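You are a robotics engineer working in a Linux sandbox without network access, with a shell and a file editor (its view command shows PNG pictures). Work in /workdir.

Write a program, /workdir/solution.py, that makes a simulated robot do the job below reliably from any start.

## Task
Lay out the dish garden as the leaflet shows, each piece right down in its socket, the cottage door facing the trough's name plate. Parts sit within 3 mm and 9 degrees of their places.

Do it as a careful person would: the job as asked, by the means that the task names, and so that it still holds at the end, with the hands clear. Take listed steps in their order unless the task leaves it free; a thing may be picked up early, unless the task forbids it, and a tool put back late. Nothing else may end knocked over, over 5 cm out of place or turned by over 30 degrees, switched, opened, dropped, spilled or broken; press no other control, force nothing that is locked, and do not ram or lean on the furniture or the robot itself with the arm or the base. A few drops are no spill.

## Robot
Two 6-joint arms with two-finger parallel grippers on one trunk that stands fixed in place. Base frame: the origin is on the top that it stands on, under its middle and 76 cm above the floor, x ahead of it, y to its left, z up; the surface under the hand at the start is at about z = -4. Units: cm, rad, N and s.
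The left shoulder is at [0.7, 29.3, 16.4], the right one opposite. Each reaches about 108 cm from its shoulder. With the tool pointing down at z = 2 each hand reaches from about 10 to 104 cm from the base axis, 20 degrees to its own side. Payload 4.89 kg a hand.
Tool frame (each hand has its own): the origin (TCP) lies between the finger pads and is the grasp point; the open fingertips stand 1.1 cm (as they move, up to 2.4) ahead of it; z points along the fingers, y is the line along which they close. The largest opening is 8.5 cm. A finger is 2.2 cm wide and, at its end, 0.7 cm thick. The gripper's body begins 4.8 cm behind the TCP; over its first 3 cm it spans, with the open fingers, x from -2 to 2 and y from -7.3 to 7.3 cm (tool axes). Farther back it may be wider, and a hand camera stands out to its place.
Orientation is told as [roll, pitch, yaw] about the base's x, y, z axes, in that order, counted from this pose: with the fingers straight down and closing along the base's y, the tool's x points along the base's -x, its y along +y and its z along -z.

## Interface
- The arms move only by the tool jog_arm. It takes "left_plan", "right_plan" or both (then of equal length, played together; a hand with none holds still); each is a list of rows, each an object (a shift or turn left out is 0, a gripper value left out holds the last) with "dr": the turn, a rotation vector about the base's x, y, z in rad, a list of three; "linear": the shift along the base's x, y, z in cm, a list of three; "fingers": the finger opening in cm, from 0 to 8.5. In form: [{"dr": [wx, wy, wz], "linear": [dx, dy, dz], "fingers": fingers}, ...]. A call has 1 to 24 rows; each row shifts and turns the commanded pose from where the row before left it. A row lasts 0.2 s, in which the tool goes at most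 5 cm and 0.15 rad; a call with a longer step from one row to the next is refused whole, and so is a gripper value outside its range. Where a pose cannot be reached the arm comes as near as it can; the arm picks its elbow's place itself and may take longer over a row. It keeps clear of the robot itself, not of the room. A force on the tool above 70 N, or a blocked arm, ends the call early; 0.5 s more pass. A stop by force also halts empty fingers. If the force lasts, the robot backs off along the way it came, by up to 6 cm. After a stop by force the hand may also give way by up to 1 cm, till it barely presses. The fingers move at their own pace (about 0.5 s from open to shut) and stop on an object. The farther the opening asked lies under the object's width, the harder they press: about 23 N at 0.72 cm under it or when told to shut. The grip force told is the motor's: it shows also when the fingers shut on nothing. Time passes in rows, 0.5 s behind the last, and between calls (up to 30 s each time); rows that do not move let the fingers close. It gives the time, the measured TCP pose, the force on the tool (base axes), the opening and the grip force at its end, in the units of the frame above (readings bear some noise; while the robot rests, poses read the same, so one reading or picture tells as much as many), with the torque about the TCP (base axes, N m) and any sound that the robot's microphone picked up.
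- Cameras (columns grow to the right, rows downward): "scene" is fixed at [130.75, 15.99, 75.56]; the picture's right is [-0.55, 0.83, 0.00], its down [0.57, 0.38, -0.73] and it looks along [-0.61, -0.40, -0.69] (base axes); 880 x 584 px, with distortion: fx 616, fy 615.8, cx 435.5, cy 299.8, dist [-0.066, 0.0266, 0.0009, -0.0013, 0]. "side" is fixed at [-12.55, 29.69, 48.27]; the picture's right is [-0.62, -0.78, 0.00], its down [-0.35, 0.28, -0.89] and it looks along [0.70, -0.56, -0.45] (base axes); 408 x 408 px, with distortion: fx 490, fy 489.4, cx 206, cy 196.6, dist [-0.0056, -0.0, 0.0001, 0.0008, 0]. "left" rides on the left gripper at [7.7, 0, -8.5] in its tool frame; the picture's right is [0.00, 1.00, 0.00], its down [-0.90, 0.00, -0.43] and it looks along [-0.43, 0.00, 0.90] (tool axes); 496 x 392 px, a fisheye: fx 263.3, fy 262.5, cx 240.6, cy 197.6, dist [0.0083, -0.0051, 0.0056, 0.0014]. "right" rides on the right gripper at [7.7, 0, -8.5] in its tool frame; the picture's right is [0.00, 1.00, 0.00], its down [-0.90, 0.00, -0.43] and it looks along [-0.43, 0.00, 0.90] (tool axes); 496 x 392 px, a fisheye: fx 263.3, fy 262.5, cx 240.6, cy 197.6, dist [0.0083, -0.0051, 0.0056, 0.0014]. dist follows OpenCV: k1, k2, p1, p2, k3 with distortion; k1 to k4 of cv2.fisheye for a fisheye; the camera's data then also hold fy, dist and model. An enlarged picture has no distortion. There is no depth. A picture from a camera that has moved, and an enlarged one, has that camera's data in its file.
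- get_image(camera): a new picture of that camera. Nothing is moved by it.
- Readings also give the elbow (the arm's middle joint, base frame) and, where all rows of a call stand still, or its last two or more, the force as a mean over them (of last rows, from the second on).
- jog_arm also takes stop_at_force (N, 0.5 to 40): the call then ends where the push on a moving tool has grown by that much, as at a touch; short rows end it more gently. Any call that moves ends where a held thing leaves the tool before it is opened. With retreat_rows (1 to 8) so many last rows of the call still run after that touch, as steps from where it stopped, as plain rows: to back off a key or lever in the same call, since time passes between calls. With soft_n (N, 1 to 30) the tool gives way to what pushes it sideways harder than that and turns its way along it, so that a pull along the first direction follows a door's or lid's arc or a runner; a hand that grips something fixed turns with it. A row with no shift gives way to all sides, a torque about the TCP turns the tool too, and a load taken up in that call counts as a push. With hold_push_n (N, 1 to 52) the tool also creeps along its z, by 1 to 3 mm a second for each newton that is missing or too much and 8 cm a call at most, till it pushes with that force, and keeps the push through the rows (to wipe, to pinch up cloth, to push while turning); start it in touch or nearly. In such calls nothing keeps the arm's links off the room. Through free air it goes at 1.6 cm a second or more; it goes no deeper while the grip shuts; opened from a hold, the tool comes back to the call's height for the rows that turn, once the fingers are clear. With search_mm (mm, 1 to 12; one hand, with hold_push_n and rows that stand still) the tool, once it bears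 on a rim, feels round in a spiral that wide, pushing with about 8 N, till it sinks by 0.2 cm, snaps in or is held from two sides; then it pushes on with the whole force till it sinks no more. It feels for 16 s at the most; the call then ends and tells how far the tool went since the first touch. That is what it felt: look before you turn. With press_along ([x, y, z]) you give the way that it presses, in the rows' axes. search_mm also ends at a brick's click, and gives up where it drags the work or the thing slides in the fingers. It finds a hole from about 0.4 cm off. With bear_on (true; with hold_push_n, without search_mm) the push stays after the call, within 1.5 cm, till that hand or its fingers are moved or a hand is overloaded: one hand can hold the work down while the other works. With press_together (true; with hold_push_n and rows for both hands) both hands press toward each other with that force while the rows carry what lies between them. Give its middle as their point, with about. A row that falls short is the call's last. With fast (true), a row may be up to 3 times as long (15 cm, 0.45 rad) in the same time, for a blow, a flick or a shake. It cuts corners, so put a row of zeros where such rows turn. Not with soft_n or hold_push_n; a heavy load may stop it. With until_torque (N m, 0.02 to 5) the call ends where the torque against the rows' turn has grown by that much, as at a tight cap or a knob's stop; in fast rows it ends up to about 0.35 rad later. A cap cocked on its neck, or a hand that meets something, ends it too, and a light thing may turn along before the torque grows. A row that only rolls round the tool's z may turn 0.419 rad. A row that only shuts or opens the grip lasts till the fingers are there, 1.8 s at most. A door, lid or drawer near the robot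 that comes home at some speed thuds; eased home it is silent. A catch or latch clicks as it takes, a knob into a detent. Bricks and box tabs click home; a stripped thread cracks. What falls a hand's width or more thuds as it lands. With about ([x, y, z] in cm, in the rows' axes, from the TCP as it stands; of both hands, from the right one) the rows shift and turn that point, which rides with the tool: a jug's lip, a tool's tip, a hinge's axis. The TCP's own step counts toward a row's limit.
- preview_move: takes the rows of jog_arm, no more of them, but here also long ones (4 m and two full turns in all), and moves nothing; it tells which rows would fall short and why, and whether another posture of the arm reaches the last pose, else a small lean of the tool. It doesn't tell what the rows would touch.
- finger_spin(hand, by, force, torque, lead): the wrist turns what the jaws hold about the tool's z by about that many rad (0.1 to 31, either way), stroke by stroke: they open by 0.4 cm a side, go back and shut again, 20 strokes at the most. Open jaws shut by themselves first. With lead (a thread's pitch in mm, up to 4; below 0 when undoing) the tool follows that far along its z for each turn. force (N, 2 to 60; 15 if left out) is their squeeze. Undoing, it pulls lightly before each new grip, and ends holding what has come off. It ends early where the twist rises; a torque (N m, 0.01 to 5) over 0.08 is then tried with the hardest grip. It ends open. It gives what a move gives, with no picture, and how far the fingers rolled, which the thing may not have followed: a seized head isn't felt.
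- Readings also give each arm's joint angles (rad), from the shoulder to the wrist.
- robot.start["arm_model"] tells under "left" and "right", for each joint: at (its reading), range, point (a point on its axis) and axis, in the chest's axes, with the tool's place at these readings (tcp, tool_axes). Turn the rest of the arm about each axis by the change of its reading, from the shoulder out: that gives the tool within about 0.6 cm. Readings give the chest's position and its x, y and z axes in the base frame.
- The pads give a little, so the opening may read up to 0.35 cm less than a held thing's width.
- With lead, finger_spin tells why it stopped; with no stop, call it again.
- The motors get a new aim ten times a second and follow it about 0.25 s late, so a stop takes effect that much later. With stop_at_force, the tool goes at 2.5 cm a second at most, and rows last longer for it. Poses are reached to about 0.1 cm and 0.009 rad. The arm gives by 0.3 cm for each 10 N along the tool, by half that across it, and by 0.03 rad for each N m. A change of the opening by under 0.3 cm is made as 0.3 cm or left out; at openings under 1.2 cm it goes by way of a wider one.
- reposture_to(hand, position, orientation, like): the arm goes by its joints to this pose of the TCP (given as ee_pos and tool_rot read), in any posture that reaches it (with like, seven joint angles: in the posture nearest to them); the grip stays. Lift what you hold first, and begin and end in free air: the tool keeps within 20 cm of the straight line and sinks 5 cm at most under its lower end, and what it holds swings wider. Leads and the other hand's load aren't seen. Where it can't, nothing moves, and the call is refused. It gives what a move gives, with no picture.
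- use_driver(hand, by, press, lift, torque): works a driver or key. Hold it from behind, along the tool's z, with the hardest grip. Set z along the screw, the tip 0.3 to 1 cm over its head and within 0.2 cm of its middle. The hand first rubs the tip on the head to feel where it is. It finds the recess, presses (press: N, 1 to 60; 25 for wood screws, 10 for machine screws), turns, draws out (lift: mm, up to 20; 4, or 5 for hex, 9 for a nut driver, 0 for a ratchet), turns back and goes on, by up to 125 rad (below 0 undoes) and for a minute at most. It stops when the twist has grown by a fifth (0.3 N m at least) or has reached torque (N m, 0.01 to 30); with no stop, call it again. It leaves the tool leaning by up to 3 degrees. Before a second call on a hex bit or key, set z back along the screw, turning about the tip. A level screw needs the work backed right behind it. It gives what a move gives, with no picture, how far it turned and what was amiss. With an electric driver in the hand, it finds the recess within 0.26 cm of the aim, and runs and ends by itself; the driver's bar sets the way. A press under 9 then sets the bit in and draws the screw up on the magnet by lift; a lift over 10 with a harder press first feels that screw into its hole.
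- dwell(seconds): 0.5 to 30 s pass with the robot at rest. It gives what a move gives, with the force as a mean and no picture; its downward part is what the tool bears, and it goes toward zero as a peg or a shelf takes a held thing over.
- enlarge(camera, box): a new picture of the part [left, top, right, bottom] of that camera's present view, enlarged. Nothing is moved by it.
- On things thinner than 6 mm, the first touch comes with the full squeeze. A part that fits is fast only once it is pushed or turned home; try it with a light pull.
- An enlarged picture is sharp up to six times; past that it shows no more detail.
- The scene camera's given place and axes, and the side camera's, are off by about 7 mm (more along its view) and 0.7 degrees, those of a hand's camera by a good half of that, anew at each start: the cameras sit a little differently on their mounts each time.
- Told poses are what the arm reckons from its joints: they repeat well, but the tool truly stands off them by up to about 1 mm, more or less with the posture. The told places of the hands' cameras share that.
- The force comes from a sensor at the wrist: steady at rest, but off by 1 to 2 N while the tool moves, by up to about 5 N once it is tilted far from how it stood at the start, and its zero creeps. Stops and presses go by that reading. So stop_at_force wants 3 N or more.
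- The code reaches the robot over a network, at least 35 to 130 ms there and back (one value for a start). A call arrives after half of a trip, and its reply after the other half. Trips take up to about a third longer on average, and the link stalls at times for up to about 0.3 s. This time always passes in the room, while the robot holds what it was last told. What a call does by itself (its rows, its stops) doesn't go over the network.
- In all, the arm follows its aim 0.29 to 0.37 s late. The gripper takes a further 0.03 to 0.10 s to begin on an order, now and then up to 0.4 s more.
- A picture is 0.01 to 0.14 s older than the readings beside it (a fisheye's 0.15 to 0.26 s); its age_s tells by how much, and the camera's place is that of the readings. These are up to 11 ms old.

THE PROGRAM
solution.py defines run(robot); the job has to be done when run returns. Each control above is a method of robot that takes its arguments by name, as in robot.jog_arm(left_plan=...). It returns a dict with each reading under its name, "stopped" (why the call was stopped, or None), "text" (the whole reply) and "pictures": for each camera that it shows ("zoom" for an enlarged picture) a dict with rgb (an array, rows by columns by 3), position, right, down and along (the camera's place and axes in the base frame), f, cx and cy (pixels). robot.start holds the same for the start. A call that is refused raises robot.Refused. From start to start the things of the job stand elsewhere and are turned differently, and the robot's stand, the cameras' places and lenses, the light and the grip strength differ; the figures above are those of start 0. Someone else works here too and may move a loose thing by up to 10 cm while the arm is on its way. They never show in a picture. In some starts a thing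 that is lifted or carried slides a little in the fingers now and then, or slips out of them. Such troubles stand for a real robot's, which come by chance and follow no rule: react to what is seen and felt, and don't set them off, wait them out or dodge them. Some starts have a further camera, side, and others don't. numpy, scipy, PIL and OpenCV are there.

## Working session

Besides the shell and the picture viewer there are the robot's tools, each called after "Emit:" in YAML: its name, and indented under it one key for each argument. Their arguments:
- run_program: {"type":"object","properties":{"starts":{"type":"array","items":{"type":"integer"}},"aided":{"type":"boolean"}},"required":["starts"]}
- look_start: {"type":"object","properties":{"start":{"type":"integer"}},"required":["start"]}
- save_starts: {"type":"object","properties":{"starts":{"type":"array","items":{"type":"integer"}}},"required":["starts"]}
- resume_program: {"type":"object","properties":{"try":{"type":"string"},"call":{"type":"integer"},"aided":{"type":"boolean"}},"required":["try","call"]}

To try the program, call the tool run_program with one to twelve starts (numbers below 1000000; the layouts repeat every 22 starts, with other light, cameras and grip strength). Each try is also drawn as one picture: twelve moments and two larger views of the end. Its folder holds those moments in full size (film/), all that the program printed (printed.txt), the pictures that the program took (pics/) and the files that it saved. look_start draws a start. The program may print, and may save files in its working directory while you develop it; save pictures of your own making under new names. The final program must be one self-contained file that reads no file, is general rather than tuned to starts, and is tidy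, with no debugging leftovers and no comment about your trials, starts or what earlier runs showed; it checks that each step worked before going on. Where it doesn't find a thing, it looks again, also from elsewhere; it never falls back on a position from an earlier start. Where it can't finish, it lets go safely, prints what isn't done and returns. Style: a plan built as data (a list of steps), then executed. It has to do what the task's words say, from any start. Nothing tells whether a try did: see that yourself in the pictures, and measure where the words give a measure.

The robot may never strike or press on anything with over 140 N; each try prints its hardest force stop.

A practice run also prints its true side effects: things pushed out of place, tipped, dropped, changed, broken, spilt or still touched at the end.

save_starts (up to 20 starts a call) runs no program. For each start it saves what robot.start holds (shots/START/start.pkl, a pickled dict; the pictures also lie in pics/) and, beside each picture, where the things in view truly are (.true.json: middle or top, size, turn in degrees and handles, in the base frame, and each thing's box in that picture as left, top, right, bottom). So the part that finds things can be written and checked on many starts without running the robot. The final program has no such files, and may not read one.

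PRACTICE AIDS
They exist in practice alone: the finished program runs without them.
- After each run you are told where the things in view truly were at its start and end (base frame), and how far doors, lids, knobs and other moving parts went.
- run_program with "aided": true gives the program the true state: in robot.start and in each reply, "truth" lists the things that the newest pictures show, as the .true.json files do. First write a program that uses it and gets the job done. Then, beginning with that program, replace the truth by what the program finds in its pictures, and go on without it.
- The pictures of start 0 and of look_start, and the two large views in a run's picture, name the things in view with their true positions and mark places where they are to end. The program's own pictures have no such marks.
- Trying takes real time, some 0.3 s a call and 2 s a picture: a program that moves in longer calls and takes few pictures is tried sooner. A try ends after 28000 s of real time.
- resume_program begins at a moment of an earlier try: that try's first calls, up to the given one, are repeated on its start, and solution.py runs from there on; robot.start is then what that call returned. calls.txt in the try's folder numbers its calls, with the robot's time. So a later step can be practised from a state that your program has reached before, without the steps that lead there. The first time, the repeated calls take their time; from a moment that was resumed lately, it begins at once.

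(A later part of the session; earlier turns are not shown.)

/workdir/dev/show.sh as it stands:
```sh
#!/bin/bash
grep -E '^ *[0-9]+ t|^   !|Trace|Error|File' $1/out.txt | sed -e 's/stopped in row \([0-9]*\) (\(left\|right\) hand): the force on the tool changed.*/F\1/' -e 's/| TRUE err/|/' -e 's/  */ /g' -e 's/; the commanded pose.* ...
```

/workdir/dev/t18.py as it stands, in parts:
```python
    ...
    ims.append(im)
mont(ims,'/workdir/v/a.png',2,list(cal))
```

```bash
cd /workdir && dev/show.sh runs/013_start6 170 | grep -v ' move '
```

```text
 1 t18 c11 trough [ 79.73 -19.44 0. ] 0.00 [array([ 0.25, -0.5 , 0.66]), array([0., 0., 0.]), array([0.18, 0.33, 0.41]), array([0., 0., 0.])] 
 2 t44 c22 trough [ 79.81 -19.37 0. ] 0.00 [array([-0.17, -0.35, 0.38]), array([ 0.04, -0.02, -0.39]), array([0.09, 0.35, 0.4 ]), array([0., 0., 0.])] 
 3 t44 c25 found fence q 0.92 foot [-39.41 -5.31 -2.8 ] tilt 0.0 yaw 1 S | [-0.1 -0.18 -0. ] tilt 0 yaw 180.0 foot -2.8
 4 t44 c25 found lantern post q 0.91 foot [-23.9 18.19 -4. ] tilt 0.0 yaw -7 S | [ 0.02 -0.08 -0.05] tilt 0 yaw -114.0 foot -4.0
 5 t44 c25 found fence q 0.91 foot [-39.38 1.82 -2.8 ] tilt 0.0 yaw 1 S | [-0.07 -0.15 -0. ] tilt 0 yaw 180.0 foot -2.8
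 6 t44 c25 found red toadstool q 0.89 foot [-21.59 5.82 -2.8 ] tilt 0.0 yaw -6 S | [-0.08 -0.15 0. ] tilt 0 yaw -104.0 foot -2.8
 7 t44 c25 found cottage q 0.85 foot [-32.5 -10.24 -2.8 ] tilt 0.1 yaw 37 S | [ 0.11 -0. 0. ] tilt 0 yaw -144.0 foot -2.8
 8 t44 c25 found yellow toadstool q 0.84 foot [-3.33 18.8 -4. ] tilt 0.0 yaw -8 S | [-0.11 -0.17 0. ] tilt 0 yaw 46.0 foot -4.0
 9 t44 c25 found cottage roof q 0.84 foot [-40.76 -18.48 -4. ] tilt 0.0 yaw -178 S | [-0.05 -0.15 -0.05] tilt 0 yaw 2.0 foot -4.0
 10 t44 c25 found echeveria q 0.84 foot [-43.18 14.09 -2.8 ] tilt 0.0 yaw 44 S | [-0.17 0.02 -0. ] tilt 0 yaw 23.0 foot -2.8
 11 t44 c25 found bridge q 0.83 foot [-53.89 12.38 -4. ] tilt 0.1 yaw 104 S | [ 0.02 -0.09 0. ] tilt 0 yaw 104.0 foot -4.0
 12 t44 c25 found beehive q 0.79 foot [-7.03 14.07 -2.8 ] tilt 0.0 yaw 4 S | [-0.01 -0.1 0.05] tilt 0 yaw -57.0 foot -2.8
 13 t44 c25 found lantern roof q 0.77 foot [-29.91 6.22 -2.8 ] tilt 0.0 yaw -0 S | [-0.1 -0.15 -0. ] tilt 0 yaw -131.0 foot -2.8
 14 t44 c25 found fern q 0.76 foot [24.91 3.23 -2.8 ] tilt 0.0 yaw -6 S | [0.13 0.06 0.05] tilt 0 yaw 62.0 foot -2.8
 15 t44 c25 found well q 0.75 foot [-52.53 -6.56 -2.8 ] tilt 0.1 yaw 119 S | [1.58 0.87 1.15] tilt 0 yaw 117.0 foot -4.0
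 16 t44 c25 found firebox q 0.72 foot [ 29.49 -14.86 -4. ] tilt 0.0 yaw 27 S | [ 0. -0.12 -0. ] tilt 0 yaw 4.0 foot -4.0
 17 t44 c25 found nerve plant q 0.71 foot [ 12.14 -20.05 -4. ] tilt 0.0 yaw -5 S | [-0.15 0.08 -0.05] tilt 0 yaw -48.0 foot -4.0
 18 t44 c25 found chimney q 0.56 foot [ 10.29 -17.25 -0.13] tilt 143.1 yaw -9 | [ 30.72 -15.24 -0.39] tilt 0 yaw 57.0 foot -2.8
 20 t66 c29 confirm echeveria q 0.88 foot [-43.23 14.21 -2.8 ] tilt 0.0 yaw 2 S | [-0.21 0.14 0. ] tilt 0 yaw 23.0 foot -2.8
 22 t75 c33 gripped 2.63 2.40 
 23 t102 c42 sight echeveria q 0.90 foot [-10.7 -5.7 1.53] tilt 0.7 yaw 89 in hand [ 0.13 -0.12 -0.03] 1.11 base [-0.06 -0.07 -0.07] | [-0.11 -0.24 0.03] tilt 0 yaw 106.0
 24 t108 c45 touch [0.02 0.01 0.44] [-0.7, -0.6, 0.1] F15
 25 t110 c46 touch [0.02 0.01 0.44] [-0.8, -0.9, 0.4] F5
 26 t111 c47 touch [0.02 0.01 0.44] [-0.8, -0.9, 0.3] F5
 27 t114 c51 check echeveria q 0.94 foot [-10.86 -5.67 -0.63] tilt 0.1 yaw 90 off [-0.06 -0.07 0.37] | [-0.04 -0.24 -0.03] tilt 0 yaw 106.0 foot -0.6
 28 t125 c56 study nerve plant q 0.90 foot [ 12.14 -20.15 -4. ] tilt 0.0 yaw -3 S | [-0.14 -0.02 -0.05] tilt 0 yaw -48.0 foot -4.0
 29 t125 c56 SETBACK nerve plant no hand can take it where it lies clock: 125.0
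 30 t139 c63 study nerve plant q 0.89 foot [ 12.13 -20.15 -4. ] tilt 0.0 yaw -1 S | [-0.16 -0.02 -0.05] tilt 0 yaw -48.0 foot -4.0
 31 t139 c63 SETBACK nerve plant no hand can take it where it lies clock: 139.1
 32 t153 c70 study nerve plant q 0.88 foot [ 12.09 -20.14 -4. ] tilt 0.0 yaw -0 S | [-0.19 -0.01 -0.05] tilt 0 yaw -48.0 foot -4.0
 33 t153 c70 SETBACK nerve plant no hand can take it where it lies clock: 152.9
 34 t166 c77 study nerve plant q 0.88 foot [ 12.07 -20.14 -4.01] tilt 0.0 yaw -0 S | [-0.22 -0.01 -0.06] tilt 0 yaw -48.0 foot -4.0
 35 t166 c77 SETBACK nerve plant no hand can take it where it lies clock: 165.8
 36 t179 c84 study nerve plant q 0.89 foot [ 12.09 -20.17 -3.99] tilt 0.0 yaw -1 S | [-0.19 -0.04 -0.04] tilt 0 yaw -48.0 foot -4.0
 37 t179 c84 SETBACK nerve plant no hand can take it where it lies clock: 179.1
 38 t193 c91 study nerve plant q 0.89 foot [ 12.12 -20.09 -3.98] tilt 0.0 yaw -1 S | [-0.17 0.05 -0.03] tilt 0 yaw -48.0 foot -4.0
 39 t193 c91 SETBACK nerve plant no hand can take it where it lies clock: 192.6
 40 t206 c98 study nerve plant q 0.89 foot [ 12.11 -20.16 -4. ] tilt 0.0 yaw -0 S | [-0.17 -0.03 -0.05] tilt 0 yaw -48.0 foot -4.0
 41 t206 c98 SETBACK nerve plant no hand can take it where it lies clock: 206.0
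 43 t218 c103 confirm fern q 0.91 foot [25.05 3.3 -2.8 ] tilt 0.0 yaw -5 S | [0.27 0.13 0.05] tilt 0 yaw 62.0 foot -2.8
 45 t226 c107 gripped 3.40 2.40 
 46 t238 c114 sight fern q 0.91 foot [ 2.11 -5.59 1.54] tilt 0.6 yaw -135 in hand [ 0.06 -0.1 -0.02] 0.49 base [-0.02 -0.12 -0.03] | [-0.01 -0.25 -0.01] tilt 0 yaw -69.0 
 47 t245 c117 touch [-0.04 0.05 0.39] [-1.0, -0.4, -0.2] F16
 48 t246 c118 touch [-0.02 0.07 0.39] [-1.2, 0.0, 0.0] F5
 49 t248 c119 touch [0. 0.08 0.39] [-0.7, -0.2, 0.1] F5
 50 t251 c123 check fern q 0.94 foot [ 2. -5.53 -0.64] tilt 0.1 yaw -135 off [-0. -0.03 0.36] | [ 0.11 -0.2 0.01] tilt 0 yaw -69.0 foot -0.6
 52 t258 c127 confirm cottage q 0.79 foot [-32.42 -10.33 -2.83] tilt 0.1 yaw 37 S | [ 0.19 -0.1 -0.03] tilt 0 yaw -144.0 foot -2.8
 54 t266 c131 gripped 4.59 4.60 
 55 t279 c138 sight cottage q 0.85 foot [ 8.8 -4.54 1.44] tilt 0.8 yaw -0 in hand [ 0.06 0.01 -0.08] 0.57 base [ 0.13 -0.09 -0.05] | [ 0.14 -0.24 -0.06] tilt 0 yaw 180.0 
 56 t285 c141 touch [-0.04 0.02 0.23] [-0.6, -0.6, -0.1] F13
 57 t287 c142 touch [-0.02 0.02 0.22] [-0.6, -0.7, 0.7] F6
 58 t289 c143 touch [-0.01 0.03 0.22] [-0.6, -0.8, 0.8] F6
 59 t292 c147 check cottage q 0.92 foot [ 8.79 -4.64 -0.3 ] tilt 0.6 yaw 1 off [ 0.09 -0.15 0.15] | [ 0.1 -0.19 -0.1 ] tilt 0 yaw -180.0 foot -0.2
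 61 t299 c151 confirm cottage roof q 0.89 foot [-40.59 -18.44 -4.01] tilt 0.1 yaw -178 S | [ 0.13 -0.11 -0.06] tilt 0 yaw 2.0 foot -4.0
 63 t307 c155 gripped 5.44 5.40 
 64 t325 c163 sight cottage roof q 0.68 foot [ 8.68 -4.55 4.76] tilt 0.7 yaw 0 in hand [-0.09 0.01 -0.08] 1.05 base [-0.08 0.13 0. ] | [ 0.02 0.08 -0.09] tilt 1 yaw -180.
 65 t331 c166 touch [0.1 0.05 0.03] [0.7, 0.6, 0.9] F11
 66 t333 c167 touch [0.06 0.03 0.02] [0.8, 0.2, 1.2] F6
 67 t334 c168 touch [0.1 0.05 0.03] [0.6, 0.6, 1.6] F6
 68 t337 c172 check cottage roof q 0.79 foot [ 8.8 -4.28 3.35] tilt 0.2 yaw 0 off [0.01 0.32 0.15] | [ 0.01 0.24 -0. ] tilt 0 yaw -180.0 foot 3.3
 69 t353 c179 study chimney q 0.40 foot [ 5.87 -15.97 -1.96] tilt 108.5 yaw 114 | [ 28.79 -14.8 -1.4 ] tilt 0 yaw 57.0 foot -2.8
 70 t358 c184 found chimney q 0.80 foot [-21.46 -1.86 -2.8 ] tilt 0.0 yaw 56 S | [-0.04 -0.13 -0. ] tilt 0 yaw 57.0 foot -2.8
 72 t369 c188 confirm chimney q 0.77 foot [-21.32 -1.7 -2.8 ] tilt 0.0 yaw 56 S | [0.09 0.04 0. ] tilt 0 yaw 57.0 foot -2.8
 74 t377 c192 gripped 1.41 1.40 
 75 t390 c199 sight chimney q 0.68 foot [ 7.52 -4.33 7.43] tilt 0.3 yaw 90 in hand [-0.02 -0.05 -0.15] 0.23 base [-0.01 -0.08 -0.03] | [-0.05 -0. 0.03] tilt 1 yaw 90.0 fo
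 76 t395 c202 touch [-0.05 0.02 1.6 ] [1.1, 0.1, 1.1] F10
 ! 203 stopped in row 3 (right hand): it sank and bears again, or is held from two sides
 77 t399 c203 search [-0.08 -0.12 0.42] [0.7, 0.1, 1.6] clock: 399.2
 78 t401 c204 touch [-0.06 -0.14 0.42] [0.7, -0.2, 1.2] F6
 79 t403 c205 touch [-0.06 -0.14 0.42] [0.8, 0.4, 1.3] F6
 80 t406 c209 check chimney q 0.79 foot [ 7.52 -4.51 5.03] tilt 0.3 yaw 90 off [-0.08 -0.22 0.39] | [0.03 0.02 0.03] tilt 0 yaw 90.0 foot 5.0
 82 t420 c214 confirm beehive q 0.94 foot [-7.14 14.06 -2.8 ] tilt 0.0 yaw 3 S | [-0.13 -0.11 0.05] tilt 0 yaw -57.0 foot -2.8
 84 t429 c218 gripped 2.48 2.60 
 85 t439 c224 sight beehive q 0.82 foot [-10.69 -0.08 1.5 ] tilt 1.0 yaw -90 in hand [-0.07 -0.1 0.06] 0.96 base [-0.11 0.08 0.01] | [-0.04 0.04 0.05] tilt 4 yaw -149.0 f
 86 t444 c227 touch [ 0.02 -0.03 0.16] [1.3, -0.5, -0.6] F13
 87 t446 c228 touch [ 0.04 -0.06 0.09] [0.3, 0.1, 0.1] F7
 88 t448 c229 touch [ 0.03 -0.05 0.09] [0.3, -0.6, 0.2] F6
 89 t451 c233 check beehive q 0.97 foot [-10.68 0.06 -0.48] tilt 0.7 yaw -90 off [-0.08 0.06 0.09] | [-0.05 0.01 0.07] tilt 0 yaw -149.0 foot -0.6
 91 t470 c239 confirm bridge q 0.76 foot [-53.92 12.46 -4.01] tilt 0.0 yaw 103 S | [-0.01 -0.01 -0.01] tilt 0 yaw 104.0 foot -4.0
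 93 t479 c243 gripped 6.22 6.20 
 94 t501 c251 sight bridge q 0.86 foot [-2.78 1.15 1.33] tilt 1.0 yaw -180 in hand [ 0.01 -0.06 -0.15] 0.88 base [ 0.11 -0.09 -0.11] | [ 0.14 -0.15 -0.07] tilt 1 yaw -180
 95 t507 c254 touch [-0.04 0.04 0.25] [0.2, -0.6, 0.4] F15
 96 t508 c255 touch [-0.05 0.04 0.26] [-0.2, -0.6, 0.6] F5
 97 t510 c256 touch [-0.03 0.06 0.26] [0.1, -0.2, 1.0] F5
 98 t513 c260 check bridge q 0.88 foot [-2.74 1.17 -0.62] tilt 0.4 yaw 180 off [ 0.06 -0.03 0.18] | [ 0.08 -0.09 -0.02] tilt 0 yaw 180.0 foot -0.6
 ! 262 None {'the right forearm leant on something, up to 32 N': ''}
100 t522 c264 confirm well q 0.83 foot [-54.14 -7.48 -3.99] tilt 0.1 yaw 117 S | [-0.03 -0.06 -0.04] tilt 0 yaw 117.0 foot -4.0
 ! 265 None {'the right forearm leant on something, up to 33 N': ''}
102 t531 c268 gripped 3.00 3.00 
103 t546 c275 sight well q 0.80 foot [4.73 1.6 1.32] tilt 2.3 yaw -180 in hand [ 0.03 -0.12 -0.14] 2.51 base [ 0.1 -0.14 -0.07] | [ 0.16 -0.06 0.07] tilt 3 yaw 180.0 foot
104 t550 c278 touch [ 0.02 -0.06 1.04] [-1.0, 0.3, 0.5] F6
 ! 279 stopped in row 3 (right hand): it sank and bears again, or is held from two sides
105 t554 c279 search [0.06 0.13 0.24] [-0.8, -0.1, 1.3] clock: 553.9
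106 t555 c280 touch [0.05 0.15 0.24] [-0.8, -0.4, 0.7] F5
107 t557 c281 touch [0.05 0.15 0.24] [-0.3, -0.8, 0.4] F6
108 t560 c285 check well q 0.78 foot [ 4.82 1.64 -0.12] tilt 0.3 yaw 180 off [ 0.12 -0.06 0.18] | [ 0.04 -0.12 0.03] tilt 0 yaw 180.0 foot -0.2
110 t564 c288 confirm yellow toadstool q 0.86 foot [-3.15 18.86 -3.99] tilt 0.0 yaw 4 S | [ 0.06 -0.11 0.01] tilt 0 yaw 46.0 foot -4.0
112 t572 c292 gripped 2.44 2.50 
113 t580 c298 sight yellow toadstool q 0.82 foot [-5.48 6.23 1.53] tilt 0.9 yaw -30 in hand [ 0.07 -0.04 0. ] 0.67 base [-0. -0.03 -0.05] | [ 0.01 -0.06 -0.07] tilt 0 yaw
114 t587 c301 touch [ 0.07 -0. 0.02] [-0.5, -0.8, 0.0] F15
115 t588 c302 touch [ 0.07 -0. 0.02] [-0.7, -0.8, 0.3] F5
116 t590 c303 touch [ 0.07 -0. 0.02] [-0.4, -0.7, 0.3] F5
117 t593 c307 check yellow toadstool q 0.80 foot [-5.52 6.2 -0.49] tilt 1.0 yaw -30 off [0.09 0. 0.06] | [ 0.04 -0.07 0.11] tilt 0 yaw 12.0 foot -0.6
119 t601 c311 confirm red toadstool q 0.90 foot [-21.38 5.87 -2.79] tilt 0.0 yaw 8 S | [ 0.13 -0.1 0.01] tilt 0 yaw -104.0 foot -2.8
121 t609 c315 gripped 2.48 2.50 
122 t621 c321 sight red toadstool q 0.66 foot [10.97 1.62 1.59] tilt 0.9 yaw 15 in hand [-0.03 0.07 0.05] 0.75 base [ 0.2 -0.02 -0.02] | [ 0.2 0.02 -0.01] tilt 0 yaw -98.
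123 t625 c324 touch [-0.03 0.06 1.09] [-0.9, 0.1, 0.0] F6
 ! 325 stopped in row 3 (right hand): it sank and bears again, or is held from two sides
124 t632 c325 search [-0.19 -0.19 0.08] [0.1, 0.1, 1.0] clock: 632.4
125 t634 c326 touch [-0.21 -0.17 0.08] [0.1, 0.0, 0.8] F6
126 t636 c327 touch [-0.15 -0.14 0.08] [-0.2, -0.1, 0.4] F6
127 t639 c331 check red toadstool q 0.80 foot [11.02 1.31 -0.38] tilt 1.0 yaw 15 off [ 0.02 -0.1 0.17] | [0.18 0.05 0.22] tilt 0 yaw -98.0 foot -0.6
129 t647 c335 confirm fence q 0.89 foot [-39.18 -5.2 -2.81] tilt 0.0 yaw -0 S | [ 0.14 -0.07 -0.01] tilt 0 yaw 180.0 foot -2.8
131 t655 c339 gripped 4.59 4.60 
132 t676 c347 sight fence q 0.54 foot [3.67 6.6 1.49] tilt 0.3 yaw 180 in hand [-0.05 -0.05 -0.09] 0.56 base [-0.11 -0.02 -0.03] | [-0.02 0.03 -0.01] tilt 1 yaw 0.0 foot 
133 t683 c350 touch [ 0.05 -0. 0.31] [0.4, 0.1, 1.0] F16
134 t684 c351 touch [ 0.05 -0. 0.31] [0.2, -0.2, 1.4] F5
135 t686 c352 touch [0.05 0.01 0.31] [0.2, -0.2, 1.0] F5
136 t689 c356 check fence q 0.69 foot [ 3.78 6.58 -0.64] tilt 0.4 yaw 180 off [-0.01 -0.02 0.26] | [-0.01 0. -0.04] tilt 0 yaw 0.0 foot -0.6
138 t698 c360 confirm fence q 0.80 foot [-39.25 2.02 -2.8 ] tilt 0.0 yaw 0 S | [0.07 0.05 0. ] tilt 0 yaw 180.0 foot -2.8
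140 t706 c364 gripped 0.48 0.44 
 ! 367 stopped in row 24 (right hand): the held thing left the tool
141 t715 c367 SETBACK fence stopped in row 24 (right hand): the held thing left the tool
142 t726 c374 study fence q 0.00 
143 t729 c376 found fence q 0.71 foot [-21.38 -13.7 -0.19] tilt 111.0 yaw -50 | [-26.88 -21.02 -2.31] tilt 0 yaw 0.0 foot -0.6
144 t743 c381 study fence q 0.54 foot [-25.03 -16.02 -0.26] tilt 174.1 yaw 180 | [-28.89 -22.78 -3.65] tilt 0 yaw 0.0 foot -0.6
145 t747 c383 found fence q 0.62 foot [ -4.65 -16.03 -4. ] tilt 0.0 yaw -1 S | [ -8.43 -22.6 -3.4 ] tilt 0 yaw 0.0 foot -0.6
147 t755 c386 confirm fence q 0.00 
148 t766 c392 study fence q 0.49 foot [ -6.41 -15.87 -4.01] tilt 0.0 yaw -0 S | [-10.2 -22.43 -3.41] tilt 0 yaw 0.0 foot -0.6
149 t770 c394 found fence q 0.78 foot [-20.11 -15.94 -1.57] tilt 41.5 yaw -165 | [-25.05 -21.86 -1.48] tilt 0 yaw 0.0 foot -0.6
150 t790 c401 study fence q 0.53 foot [-22.37 -16.52 -4.12] tilt 11.2 yaw -0 | [-26.11 -22.7 -3.56] tilt 0 yaw 0.0 foot -0.6
151 t796 c403 found fence q 0.55 foot [-10.87 -15.95 -4. ] tilt 0.0 yaw 4 S | [-14.66 -22.51 -3.4 ] tilt 0 yaw 0.0 foot -0.6
153 t824 c410 confirm fence q 0.00 
154 t832 c415 study fence q 0.52 foot [ -9.07 -16.46 -4.21] tilt 9.2 yaw -1 | [-12.81 -22.71 -3.63] tilt 0 yaw 0.0 foot -0.6
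155 t836 c417 found fence q 0.82 foot [-26.31 -15.63 -1.22] tilt 64.2 yaw -140 | [-31.84 -21.75 -1.75] tilt 0 yaw 0.0 foot -0.6
156 t861 c425 study fence q 0.44 foot [-28.19 -17.22 -0.54] tilt 111.4 yaw -132 | [-33.84 -23.64 -2.67] tilt 0 yaw 0.0 foot -0.6
157 t865 c430 found fence q 0.64 foot [-20.31 -14.75 -1.36] tilt 45.6 yaw 165 | [-23.41 -20.07 -1.36] tilt 0 yaw 0.0 foot -0.6
158 t883 c435 study fence q 0.29 foot [-17.38 -14.19 -2.08] tilt 43.9 yaw 23 | [-21.32 -22.14 -2.03] tilt 0 yaw 0.0 foot -0.6
159 t888 c437 found fence q 0.63 foot [ -1.34 -16.05 -4. ] tilt 0.0 yaw -3 S | [ -5.12 -22.62 -3.4 ] tilt 0 yaw 0.0 foot -0.6
161 t900 c441 confirm fence q 0.33 foot [ -0.74 -15.14 -2.81] tilt 0.0 yaw 0 S | [ -4.52 -21.71 -2.21] tilt 0 yaw 0.0 foot -0.6
162 t908 c446 study fence q 0.52 foot [ -0.66 -16.05 -4.03] tilt 0.0 yaw 0 S | [ -4.44 -22.62 -3.43] tilt 0 yaw 0.0 foot -0.6
163 t914 c448 found fence q 0.60 foot [ 9.15 -17.43 -2.82] tilt 25.9 yaw 113 | [ 4.56 -23.66 -2.42] tilt 0 yaw 0.0 foot -0.6
164 t934 c454 study fence q 0.35 foot [ 9.64 -19.38 -2.73] tilt 47.1 yaw -96 | [ 5.24 -24.62 -2.77] tilt 0 yaw 0.0 foot -0.6
165 t939 c456 found fence q 0.55 foot [ 3.86 -16.03 -2.42] tilt 22.5 yaw -4 | [ 0.29 -21.87 -1.97] tilt 0 yaw 0.0 foot -0.6
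166 t948 c461 study fence q 0.00 
167 t954 c463 found fence q 0.59 foot [-13.84 -16.03 -4. ] tilt 0.0 yaw 3 S | [-17.62 -22.6 -3.4 ] tilt 0 yaw 0.0 foot -0.6
169 t979 c469 confirm fence q 0.48 foot [-13.04 -15.88 -4. ] tilt 0.0 yaw 0 S | [-16.82 -22.45 -3.4 ] tilt 0 yaw 0.0 foot -0.6
170 t986 c474 study fence q 0.48 foot [-12.12 -15.98 -4. ] tilt 0.0 yaw -0 S | [-15.9 -22.54 -3.4 ] tilt 0 yaw 0.0 foot -0.6
171 t990 c476 found fence q 0.90 foot [ 7.24 -15.75 -2.28] tilt 47.6 yaw -27 | [ 4.02 -23.69 -2.33] tilt 0 yaw 0.0 foot -0.6
172 t1008 c482 study fence q 0.33 foot [ 6.72 -16.46 -0.17] tilt 130.1 yaw 116 | [ 4.24 -23.83 -2.86] tilt 0 yaw 0.0 foot -0.6
173 t1066 c503 found fence q 0.71 foot [3.91 7.93 0.55] tilt 0.0 yaw 0 S | [0.13 1.36 1.15] tilt 0 yaw 0.0 foot -0.6
175 t1077 c506 confirm fence q 0.46 foot [4.53 7.23 0.6 ] tilt 0.0 yaw 1 S | [0.75 0.66 1.2 ] tilt 0 yaw 0.0 foot -0.6
176 t1089 c512 study fence q 0.64 foot [3.77 7.04 0.5 ] tilt 0.0 yaw 0 S | [-0.02 0.47 1.1 ] tilt 0 yaw 0.0 foot -0.6
178 t1094 c515 confirm fence q 0.77 foot [3.82 6.64 0.57] tilt 0.0 yaw -0 S | [0.03 0.07 1.17] tilt 0 yaw 0.0 foot -0.6
180 t1101 c519 gripped 0.52 0.44 
181 t1108 c525 sight fence q 0.49 foot [9.99 6.68 1.56] tilt 0.5 yaw -0 in hand [-0.04 0.06 -0.07] 0.79 base [-0.01 -0.02 -0.02] | [-0.01 0.12 1.16] tilt 2 yaw 0.0 foot 0
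182 t1113 c528 touch [-0.05 -0.01 1.44] [1.1, -0.3, 1.4] F7
183 t1130 c529 search [-0.5 0.05 1.35] [0.6, -1.7, 8.6] clock: 1130.0
184 t1132 c530 touch [-0.54 0.03 1.36] [2.4, -0.7, 2.9] F6
185 t1149 c531 search [-0.73 0.12 1.22] [1.5, 1.0, 6.3] clock: 1148.8
186 t1150 c532 touch [-0.73 0.12 1.22] [3.0, 0.0, 1.9] F5
187 t1168 c533 search [-1.15 0.21 1.2 ] [9.4, -2.2, 7.8] clock: 1167.8
188 t1171 c537 check fence q 0.66 foot [8.81 6.86 0.14] tilt 0.9 yaw 1 off [-1.19 0.25 1.04] | [0.05 0. 0.74] tilt 0 yaw 1.0 foot -0.6
190 t1183 c542 confirm lantern post q 0.95 foot [-24.11 18.15 -4. ] tilt 0.0 yaw -6 S | [-0.19 -0.12 -0.05] tilt 0 yaw -114.0 foot -4.0
192 t1192 c546 gripped 1.18 1.20 
193 t1201 c552 sight lantern post q 0.87 foot [-10.08 5.9 1.6 ] tilt 0.8 yaw -60 in hand [-0.04 0.06 0.03] 0.76 base [ 0.01 0. -0. ] | [-0.09 0.01 -0.05] tilt 1 yaw -168.
194 t1206 c555 touch [-0.04 0.06 1.22] [-0.1, -0.6, 0.0] F6
195 t1223 c556 search [-0.02 0.19 1.17] [-1.3, -3.0, 7.0] clock: 1223.1
196 t1225 c557 touch [0.02 0.19 1.18] [0.5, -0.4, 0.6] F5
197 t1242 c558 search [0.02 0.25 1.18] [-2.8, 0.8, 8.4] clock: 1241.9
198 t1244 c559 touch [0.1 0.24 1.18] [-0.1, -0.2, 0.6] F6
199 t1261 c560 search [0.05 0.32 1.18] [-2.3, -1.3, 8.1] clock: 1260.9
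200 t1264 c564 check lantern post q 0.91 foot [-10.05 6.16 0.65] tilt 0.3 yaw -60 off [0.05 0.37 1.25] | [-0.14 -0.01 -0. ] tilt 0 yaw -167.0 foot 0.6
201 t1287 c572 study firebox q 0.75 foot [ 29.58 -14.84 -3.98] tilt 0.0 yaw 8 S | [ 0.09 -0.11 0.02] tilt 0 yaw 4.0 foot -4.0
202 t1287 c572 SETBACK firebox no hand can take it where it lies clock: 1287.2
203 t1300 c579 study firebox q 0.66 foot [ 29.61 -14.86 -3.98] tilt 0.0 yaw 2 S | [ 0.12 -0.12 0.02] tilt 0 yaw 4.0 foot -4.0
204 t1300 c579 SETBACK firebox no hand can take it where it lies clock: 1299.9
205 t1313 c586 study firebox q 0.66 foot [ 29.58 -14.84 -3.99] tilt 0.0 yaw 13 S | [ 0.1 -0.11 0.01] tilt 0 yaw 4.0 foot -4.0
206 t1313 c586 SETBACK firebox no hand can take it where it lies clock: 1312.8
207 t1326 c593 study firebox q 0.69 foot [ 29.56 -14.85 -3.98] tilt 0.0 yaw -5 S | [ 0.08 -0.11 0.02] tilt 0 yaw 4.0 foot -4.0
208 t1326 c593 SETBACK firebox no hand can take it where it lies clock: 1325.9
209 t1343 c600 study firebox q 0.77 foot [ 29.6 -14.85 -3.98] tilt 0.0 yaw 6 S | [ 0.12 -0.12 0.02] tilt 0 yaw 4.0 foot -4.0
210 t1343 c600 SETBACK firebox no hand can take it where it lies clock: 1342.9
211 t1360 c607 study firebox q 0.77 foot [ 29.59 -14.85 -3.99] tilt 0.0 yaw 10 S | [ 0.11 -0.11 0.01] tilt 0 yaw 4.0 foot -4.0
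212 t1360 c607 SETBACK firebox no hand can take it where it lies clock: 1360.5
213 t1376 c614 study firebox q 0.77 foot [ 29.59 -14.84 -3.98] tilt 0.0 yaw 3 S | [ 0.1 -0.1 0.02] tilt 0 yaw 4.0 foot -4.0
214 t1376 c614 SETBACK firebox no hand can take it where it lies clock: 1376.5
216 t1397 c620 confirm lantern roof q 0.80 foot [-29.73 6.36 -2.81] tilt 0.0 yaw 4 S | [ 0.09 -0.01 -0.01] tilt 0 yaw -131.0 foot -2.8
218 t1406 c624 gripped 3.37 2.20 
220 t1427 c634 confirm lantern roof q 0.77 foot [-13.94 25.04 -4.01] tilt 0.0 yaw 9 S | [ 0.08 -0.03 -0.01] tilt 0 yaw -121.0 foot -4.0
222 t1436 c638 gripped 3.37 2.20 
 ! 640 stopped in row 5 (right hand): the held thing left the tool
223 t1440 c640 SETBACK lantern roof stopped in row 5 (right hand): the held thing left the tool
224 t1448 c647 study lantern roof q 0.80 foot [-13.89 24.96 -4.01] tilt 0.0 yaw 11 S | [ 0.13 -0.01 -0.01] tilt 0 yaw -123.0 foot -4.0
226 t1454 c650 confirm lantern roof q 0.78 foot [-13.91 24.98 -4. ] tilt 0.0 yaw -19 S | [ 0.11 0.01 -0. ] tilt 0 yaw -123.0 foot -4.0
228 t1463 c654 gripped 3.40 2.20 
230 t1482 c664 confirm lantern roof q 0.79 foot [-14.02 25.04 -4.01] tilt 0.0 yaw -20 S | [ 0.1 -0.03 -0.01] tilt 0 yaw -123.0 foot -4.0
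232 t1492 c668 gripped 3.37 2.20 
234 t1511 c678 confirm lantern roof q 0.77 foot [-13.88 25.19 -4.01] tilt 0.0 yaw -6 S | [ 0.13 0.02 -0.01] tilt 0 yaw -123.0 foot -4.0
236 t1520 c682 gripped 3.40 2.20 
238 t1540 c692 confirm lantern roof q 0.77 foot [-14.01 25.04 -4.01] tilt 0.0 yaw -5 S | [ 0.11 -0.03 -0.01] tilt 0 yaw -123.0 foot -4.0
240 t1549 c696 gripped 3.37 2.20 
242 t1568 c706 confirm lantern roof q 0.77 foot [-14.05 25.08 -4.01] tilt 0.0 yaw -9 S | [ 0.06 0.01 -0.01] tilt 0 yaw -123.0 foot -4.0
244 t1577 c710 gripped 3.37 2.20 
246 t1598 c720 confirm lantern roof q 0.79 foot [-13.72 25.02 -4.01] tilt 0.0 yaw 4 S | [ 0.1 0.05 -0.01] tilt 0 yaw -116.0 foot -4.0
248 t1607 c724 gripped 3.33 2.20 
249 t1629 c733 end cpu 266.57 real 3853.70 ['nerve plant', 'firebox', 'lantern roof'] 
```

```bash
cd /workdir && cat > dev/stack.py <<'E'
import sys,cv2,numpy as np,glob
out,run=sys.argv[1:3]
ims=[]
for n in sys.argv[3:]:
    f=glob.glob(f'/workdir/runs/{run}/n{int(n):03d}_*.jpg')[0]
    im=cv2.imread(f); cv2.putText(im,f.split('/')[-1][:-4],(5,20),0,0.6,(255,255,255),2); ims.append(im)
w=max(i.shape[1] for i in ims)
im=np.vstack([np.pad(i,((0,0),(0,w-i.shape[1]),(0,0))) for i in ims])
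s=min(1,1500/max(im.shape[:2]))
cv2.imwrite('/workdir/v/'+out,cv2.resize(im,None,fx=s,fy=s,interpolation=cv2.INTER_AREA))
E
python dev/stack.py a.jpg 013_start1 29 30 35 40
```

```text
(no output)
```

View /workdir/v/a.jpg

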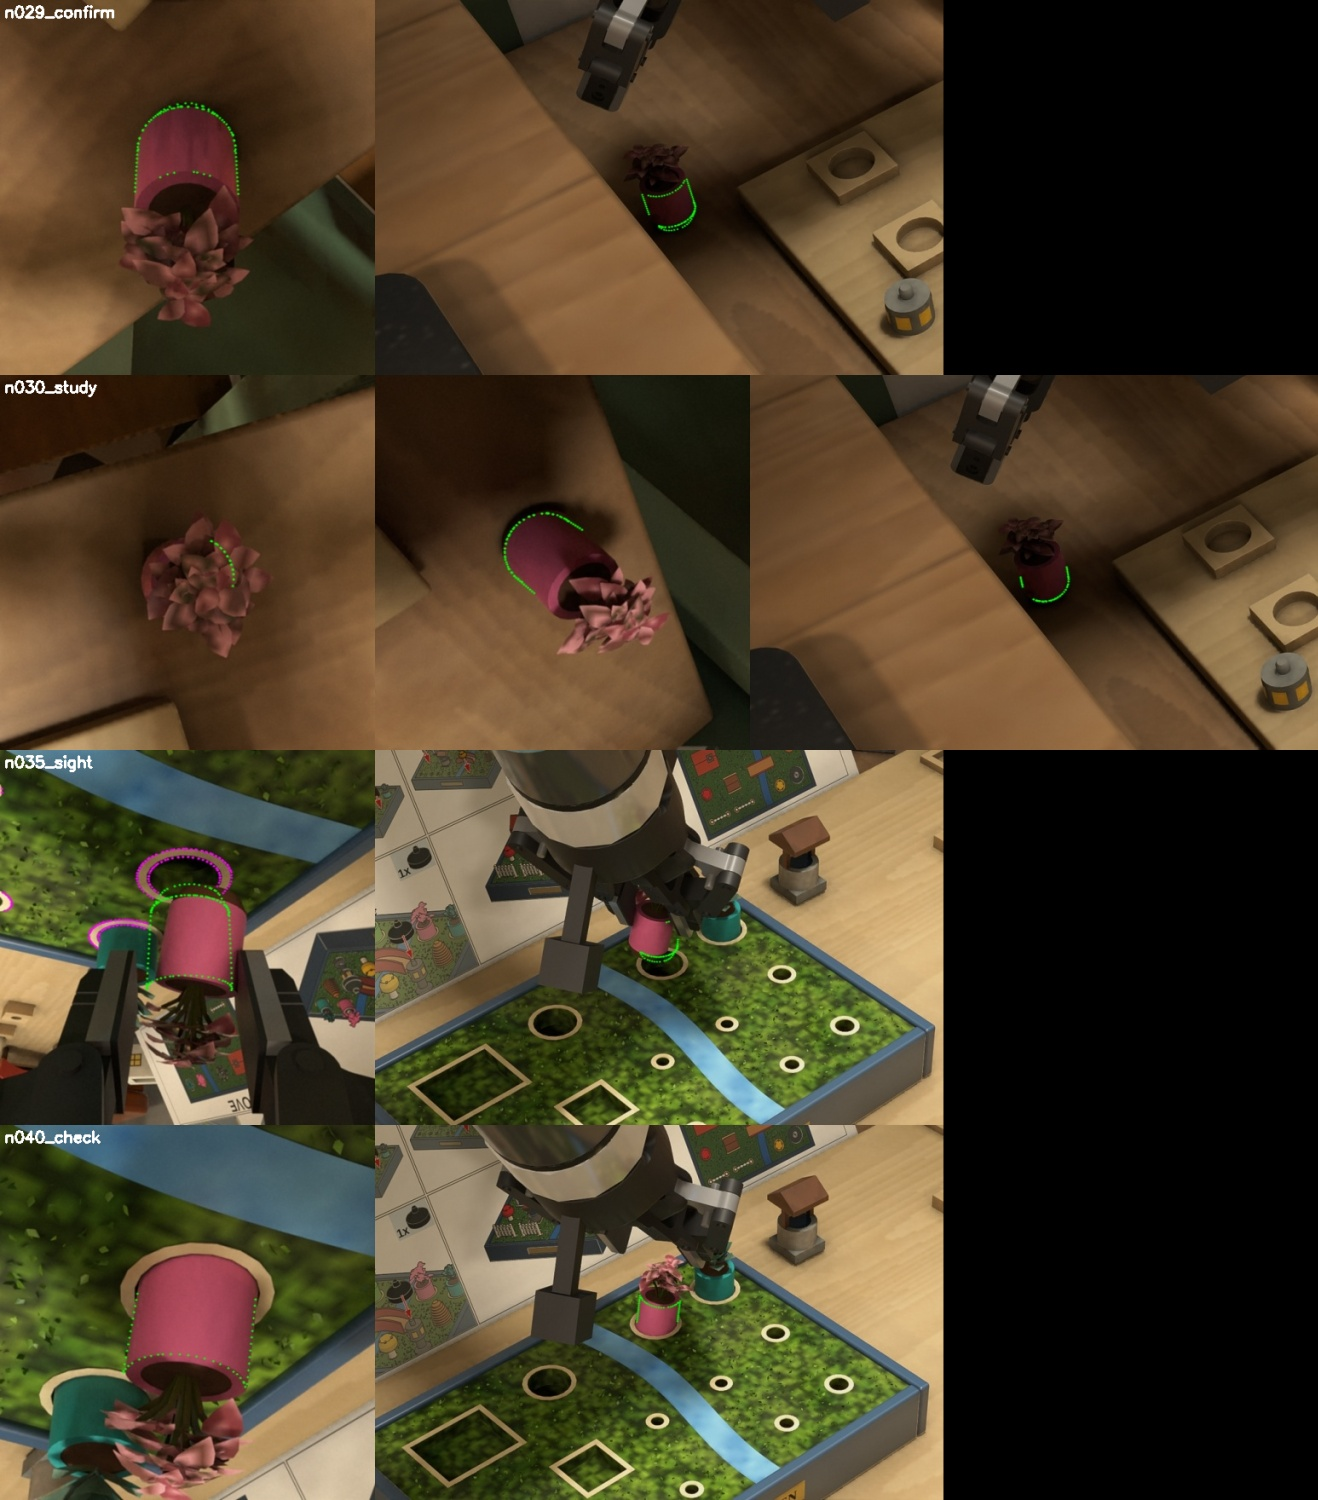

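```bash
cd /workdir && python dev/stack.py a.jpg 013_start1 120 130 139 148 && python dev/stack.py b.jpg 013_start1 166 185 195 207
```

```text
(no output)
```

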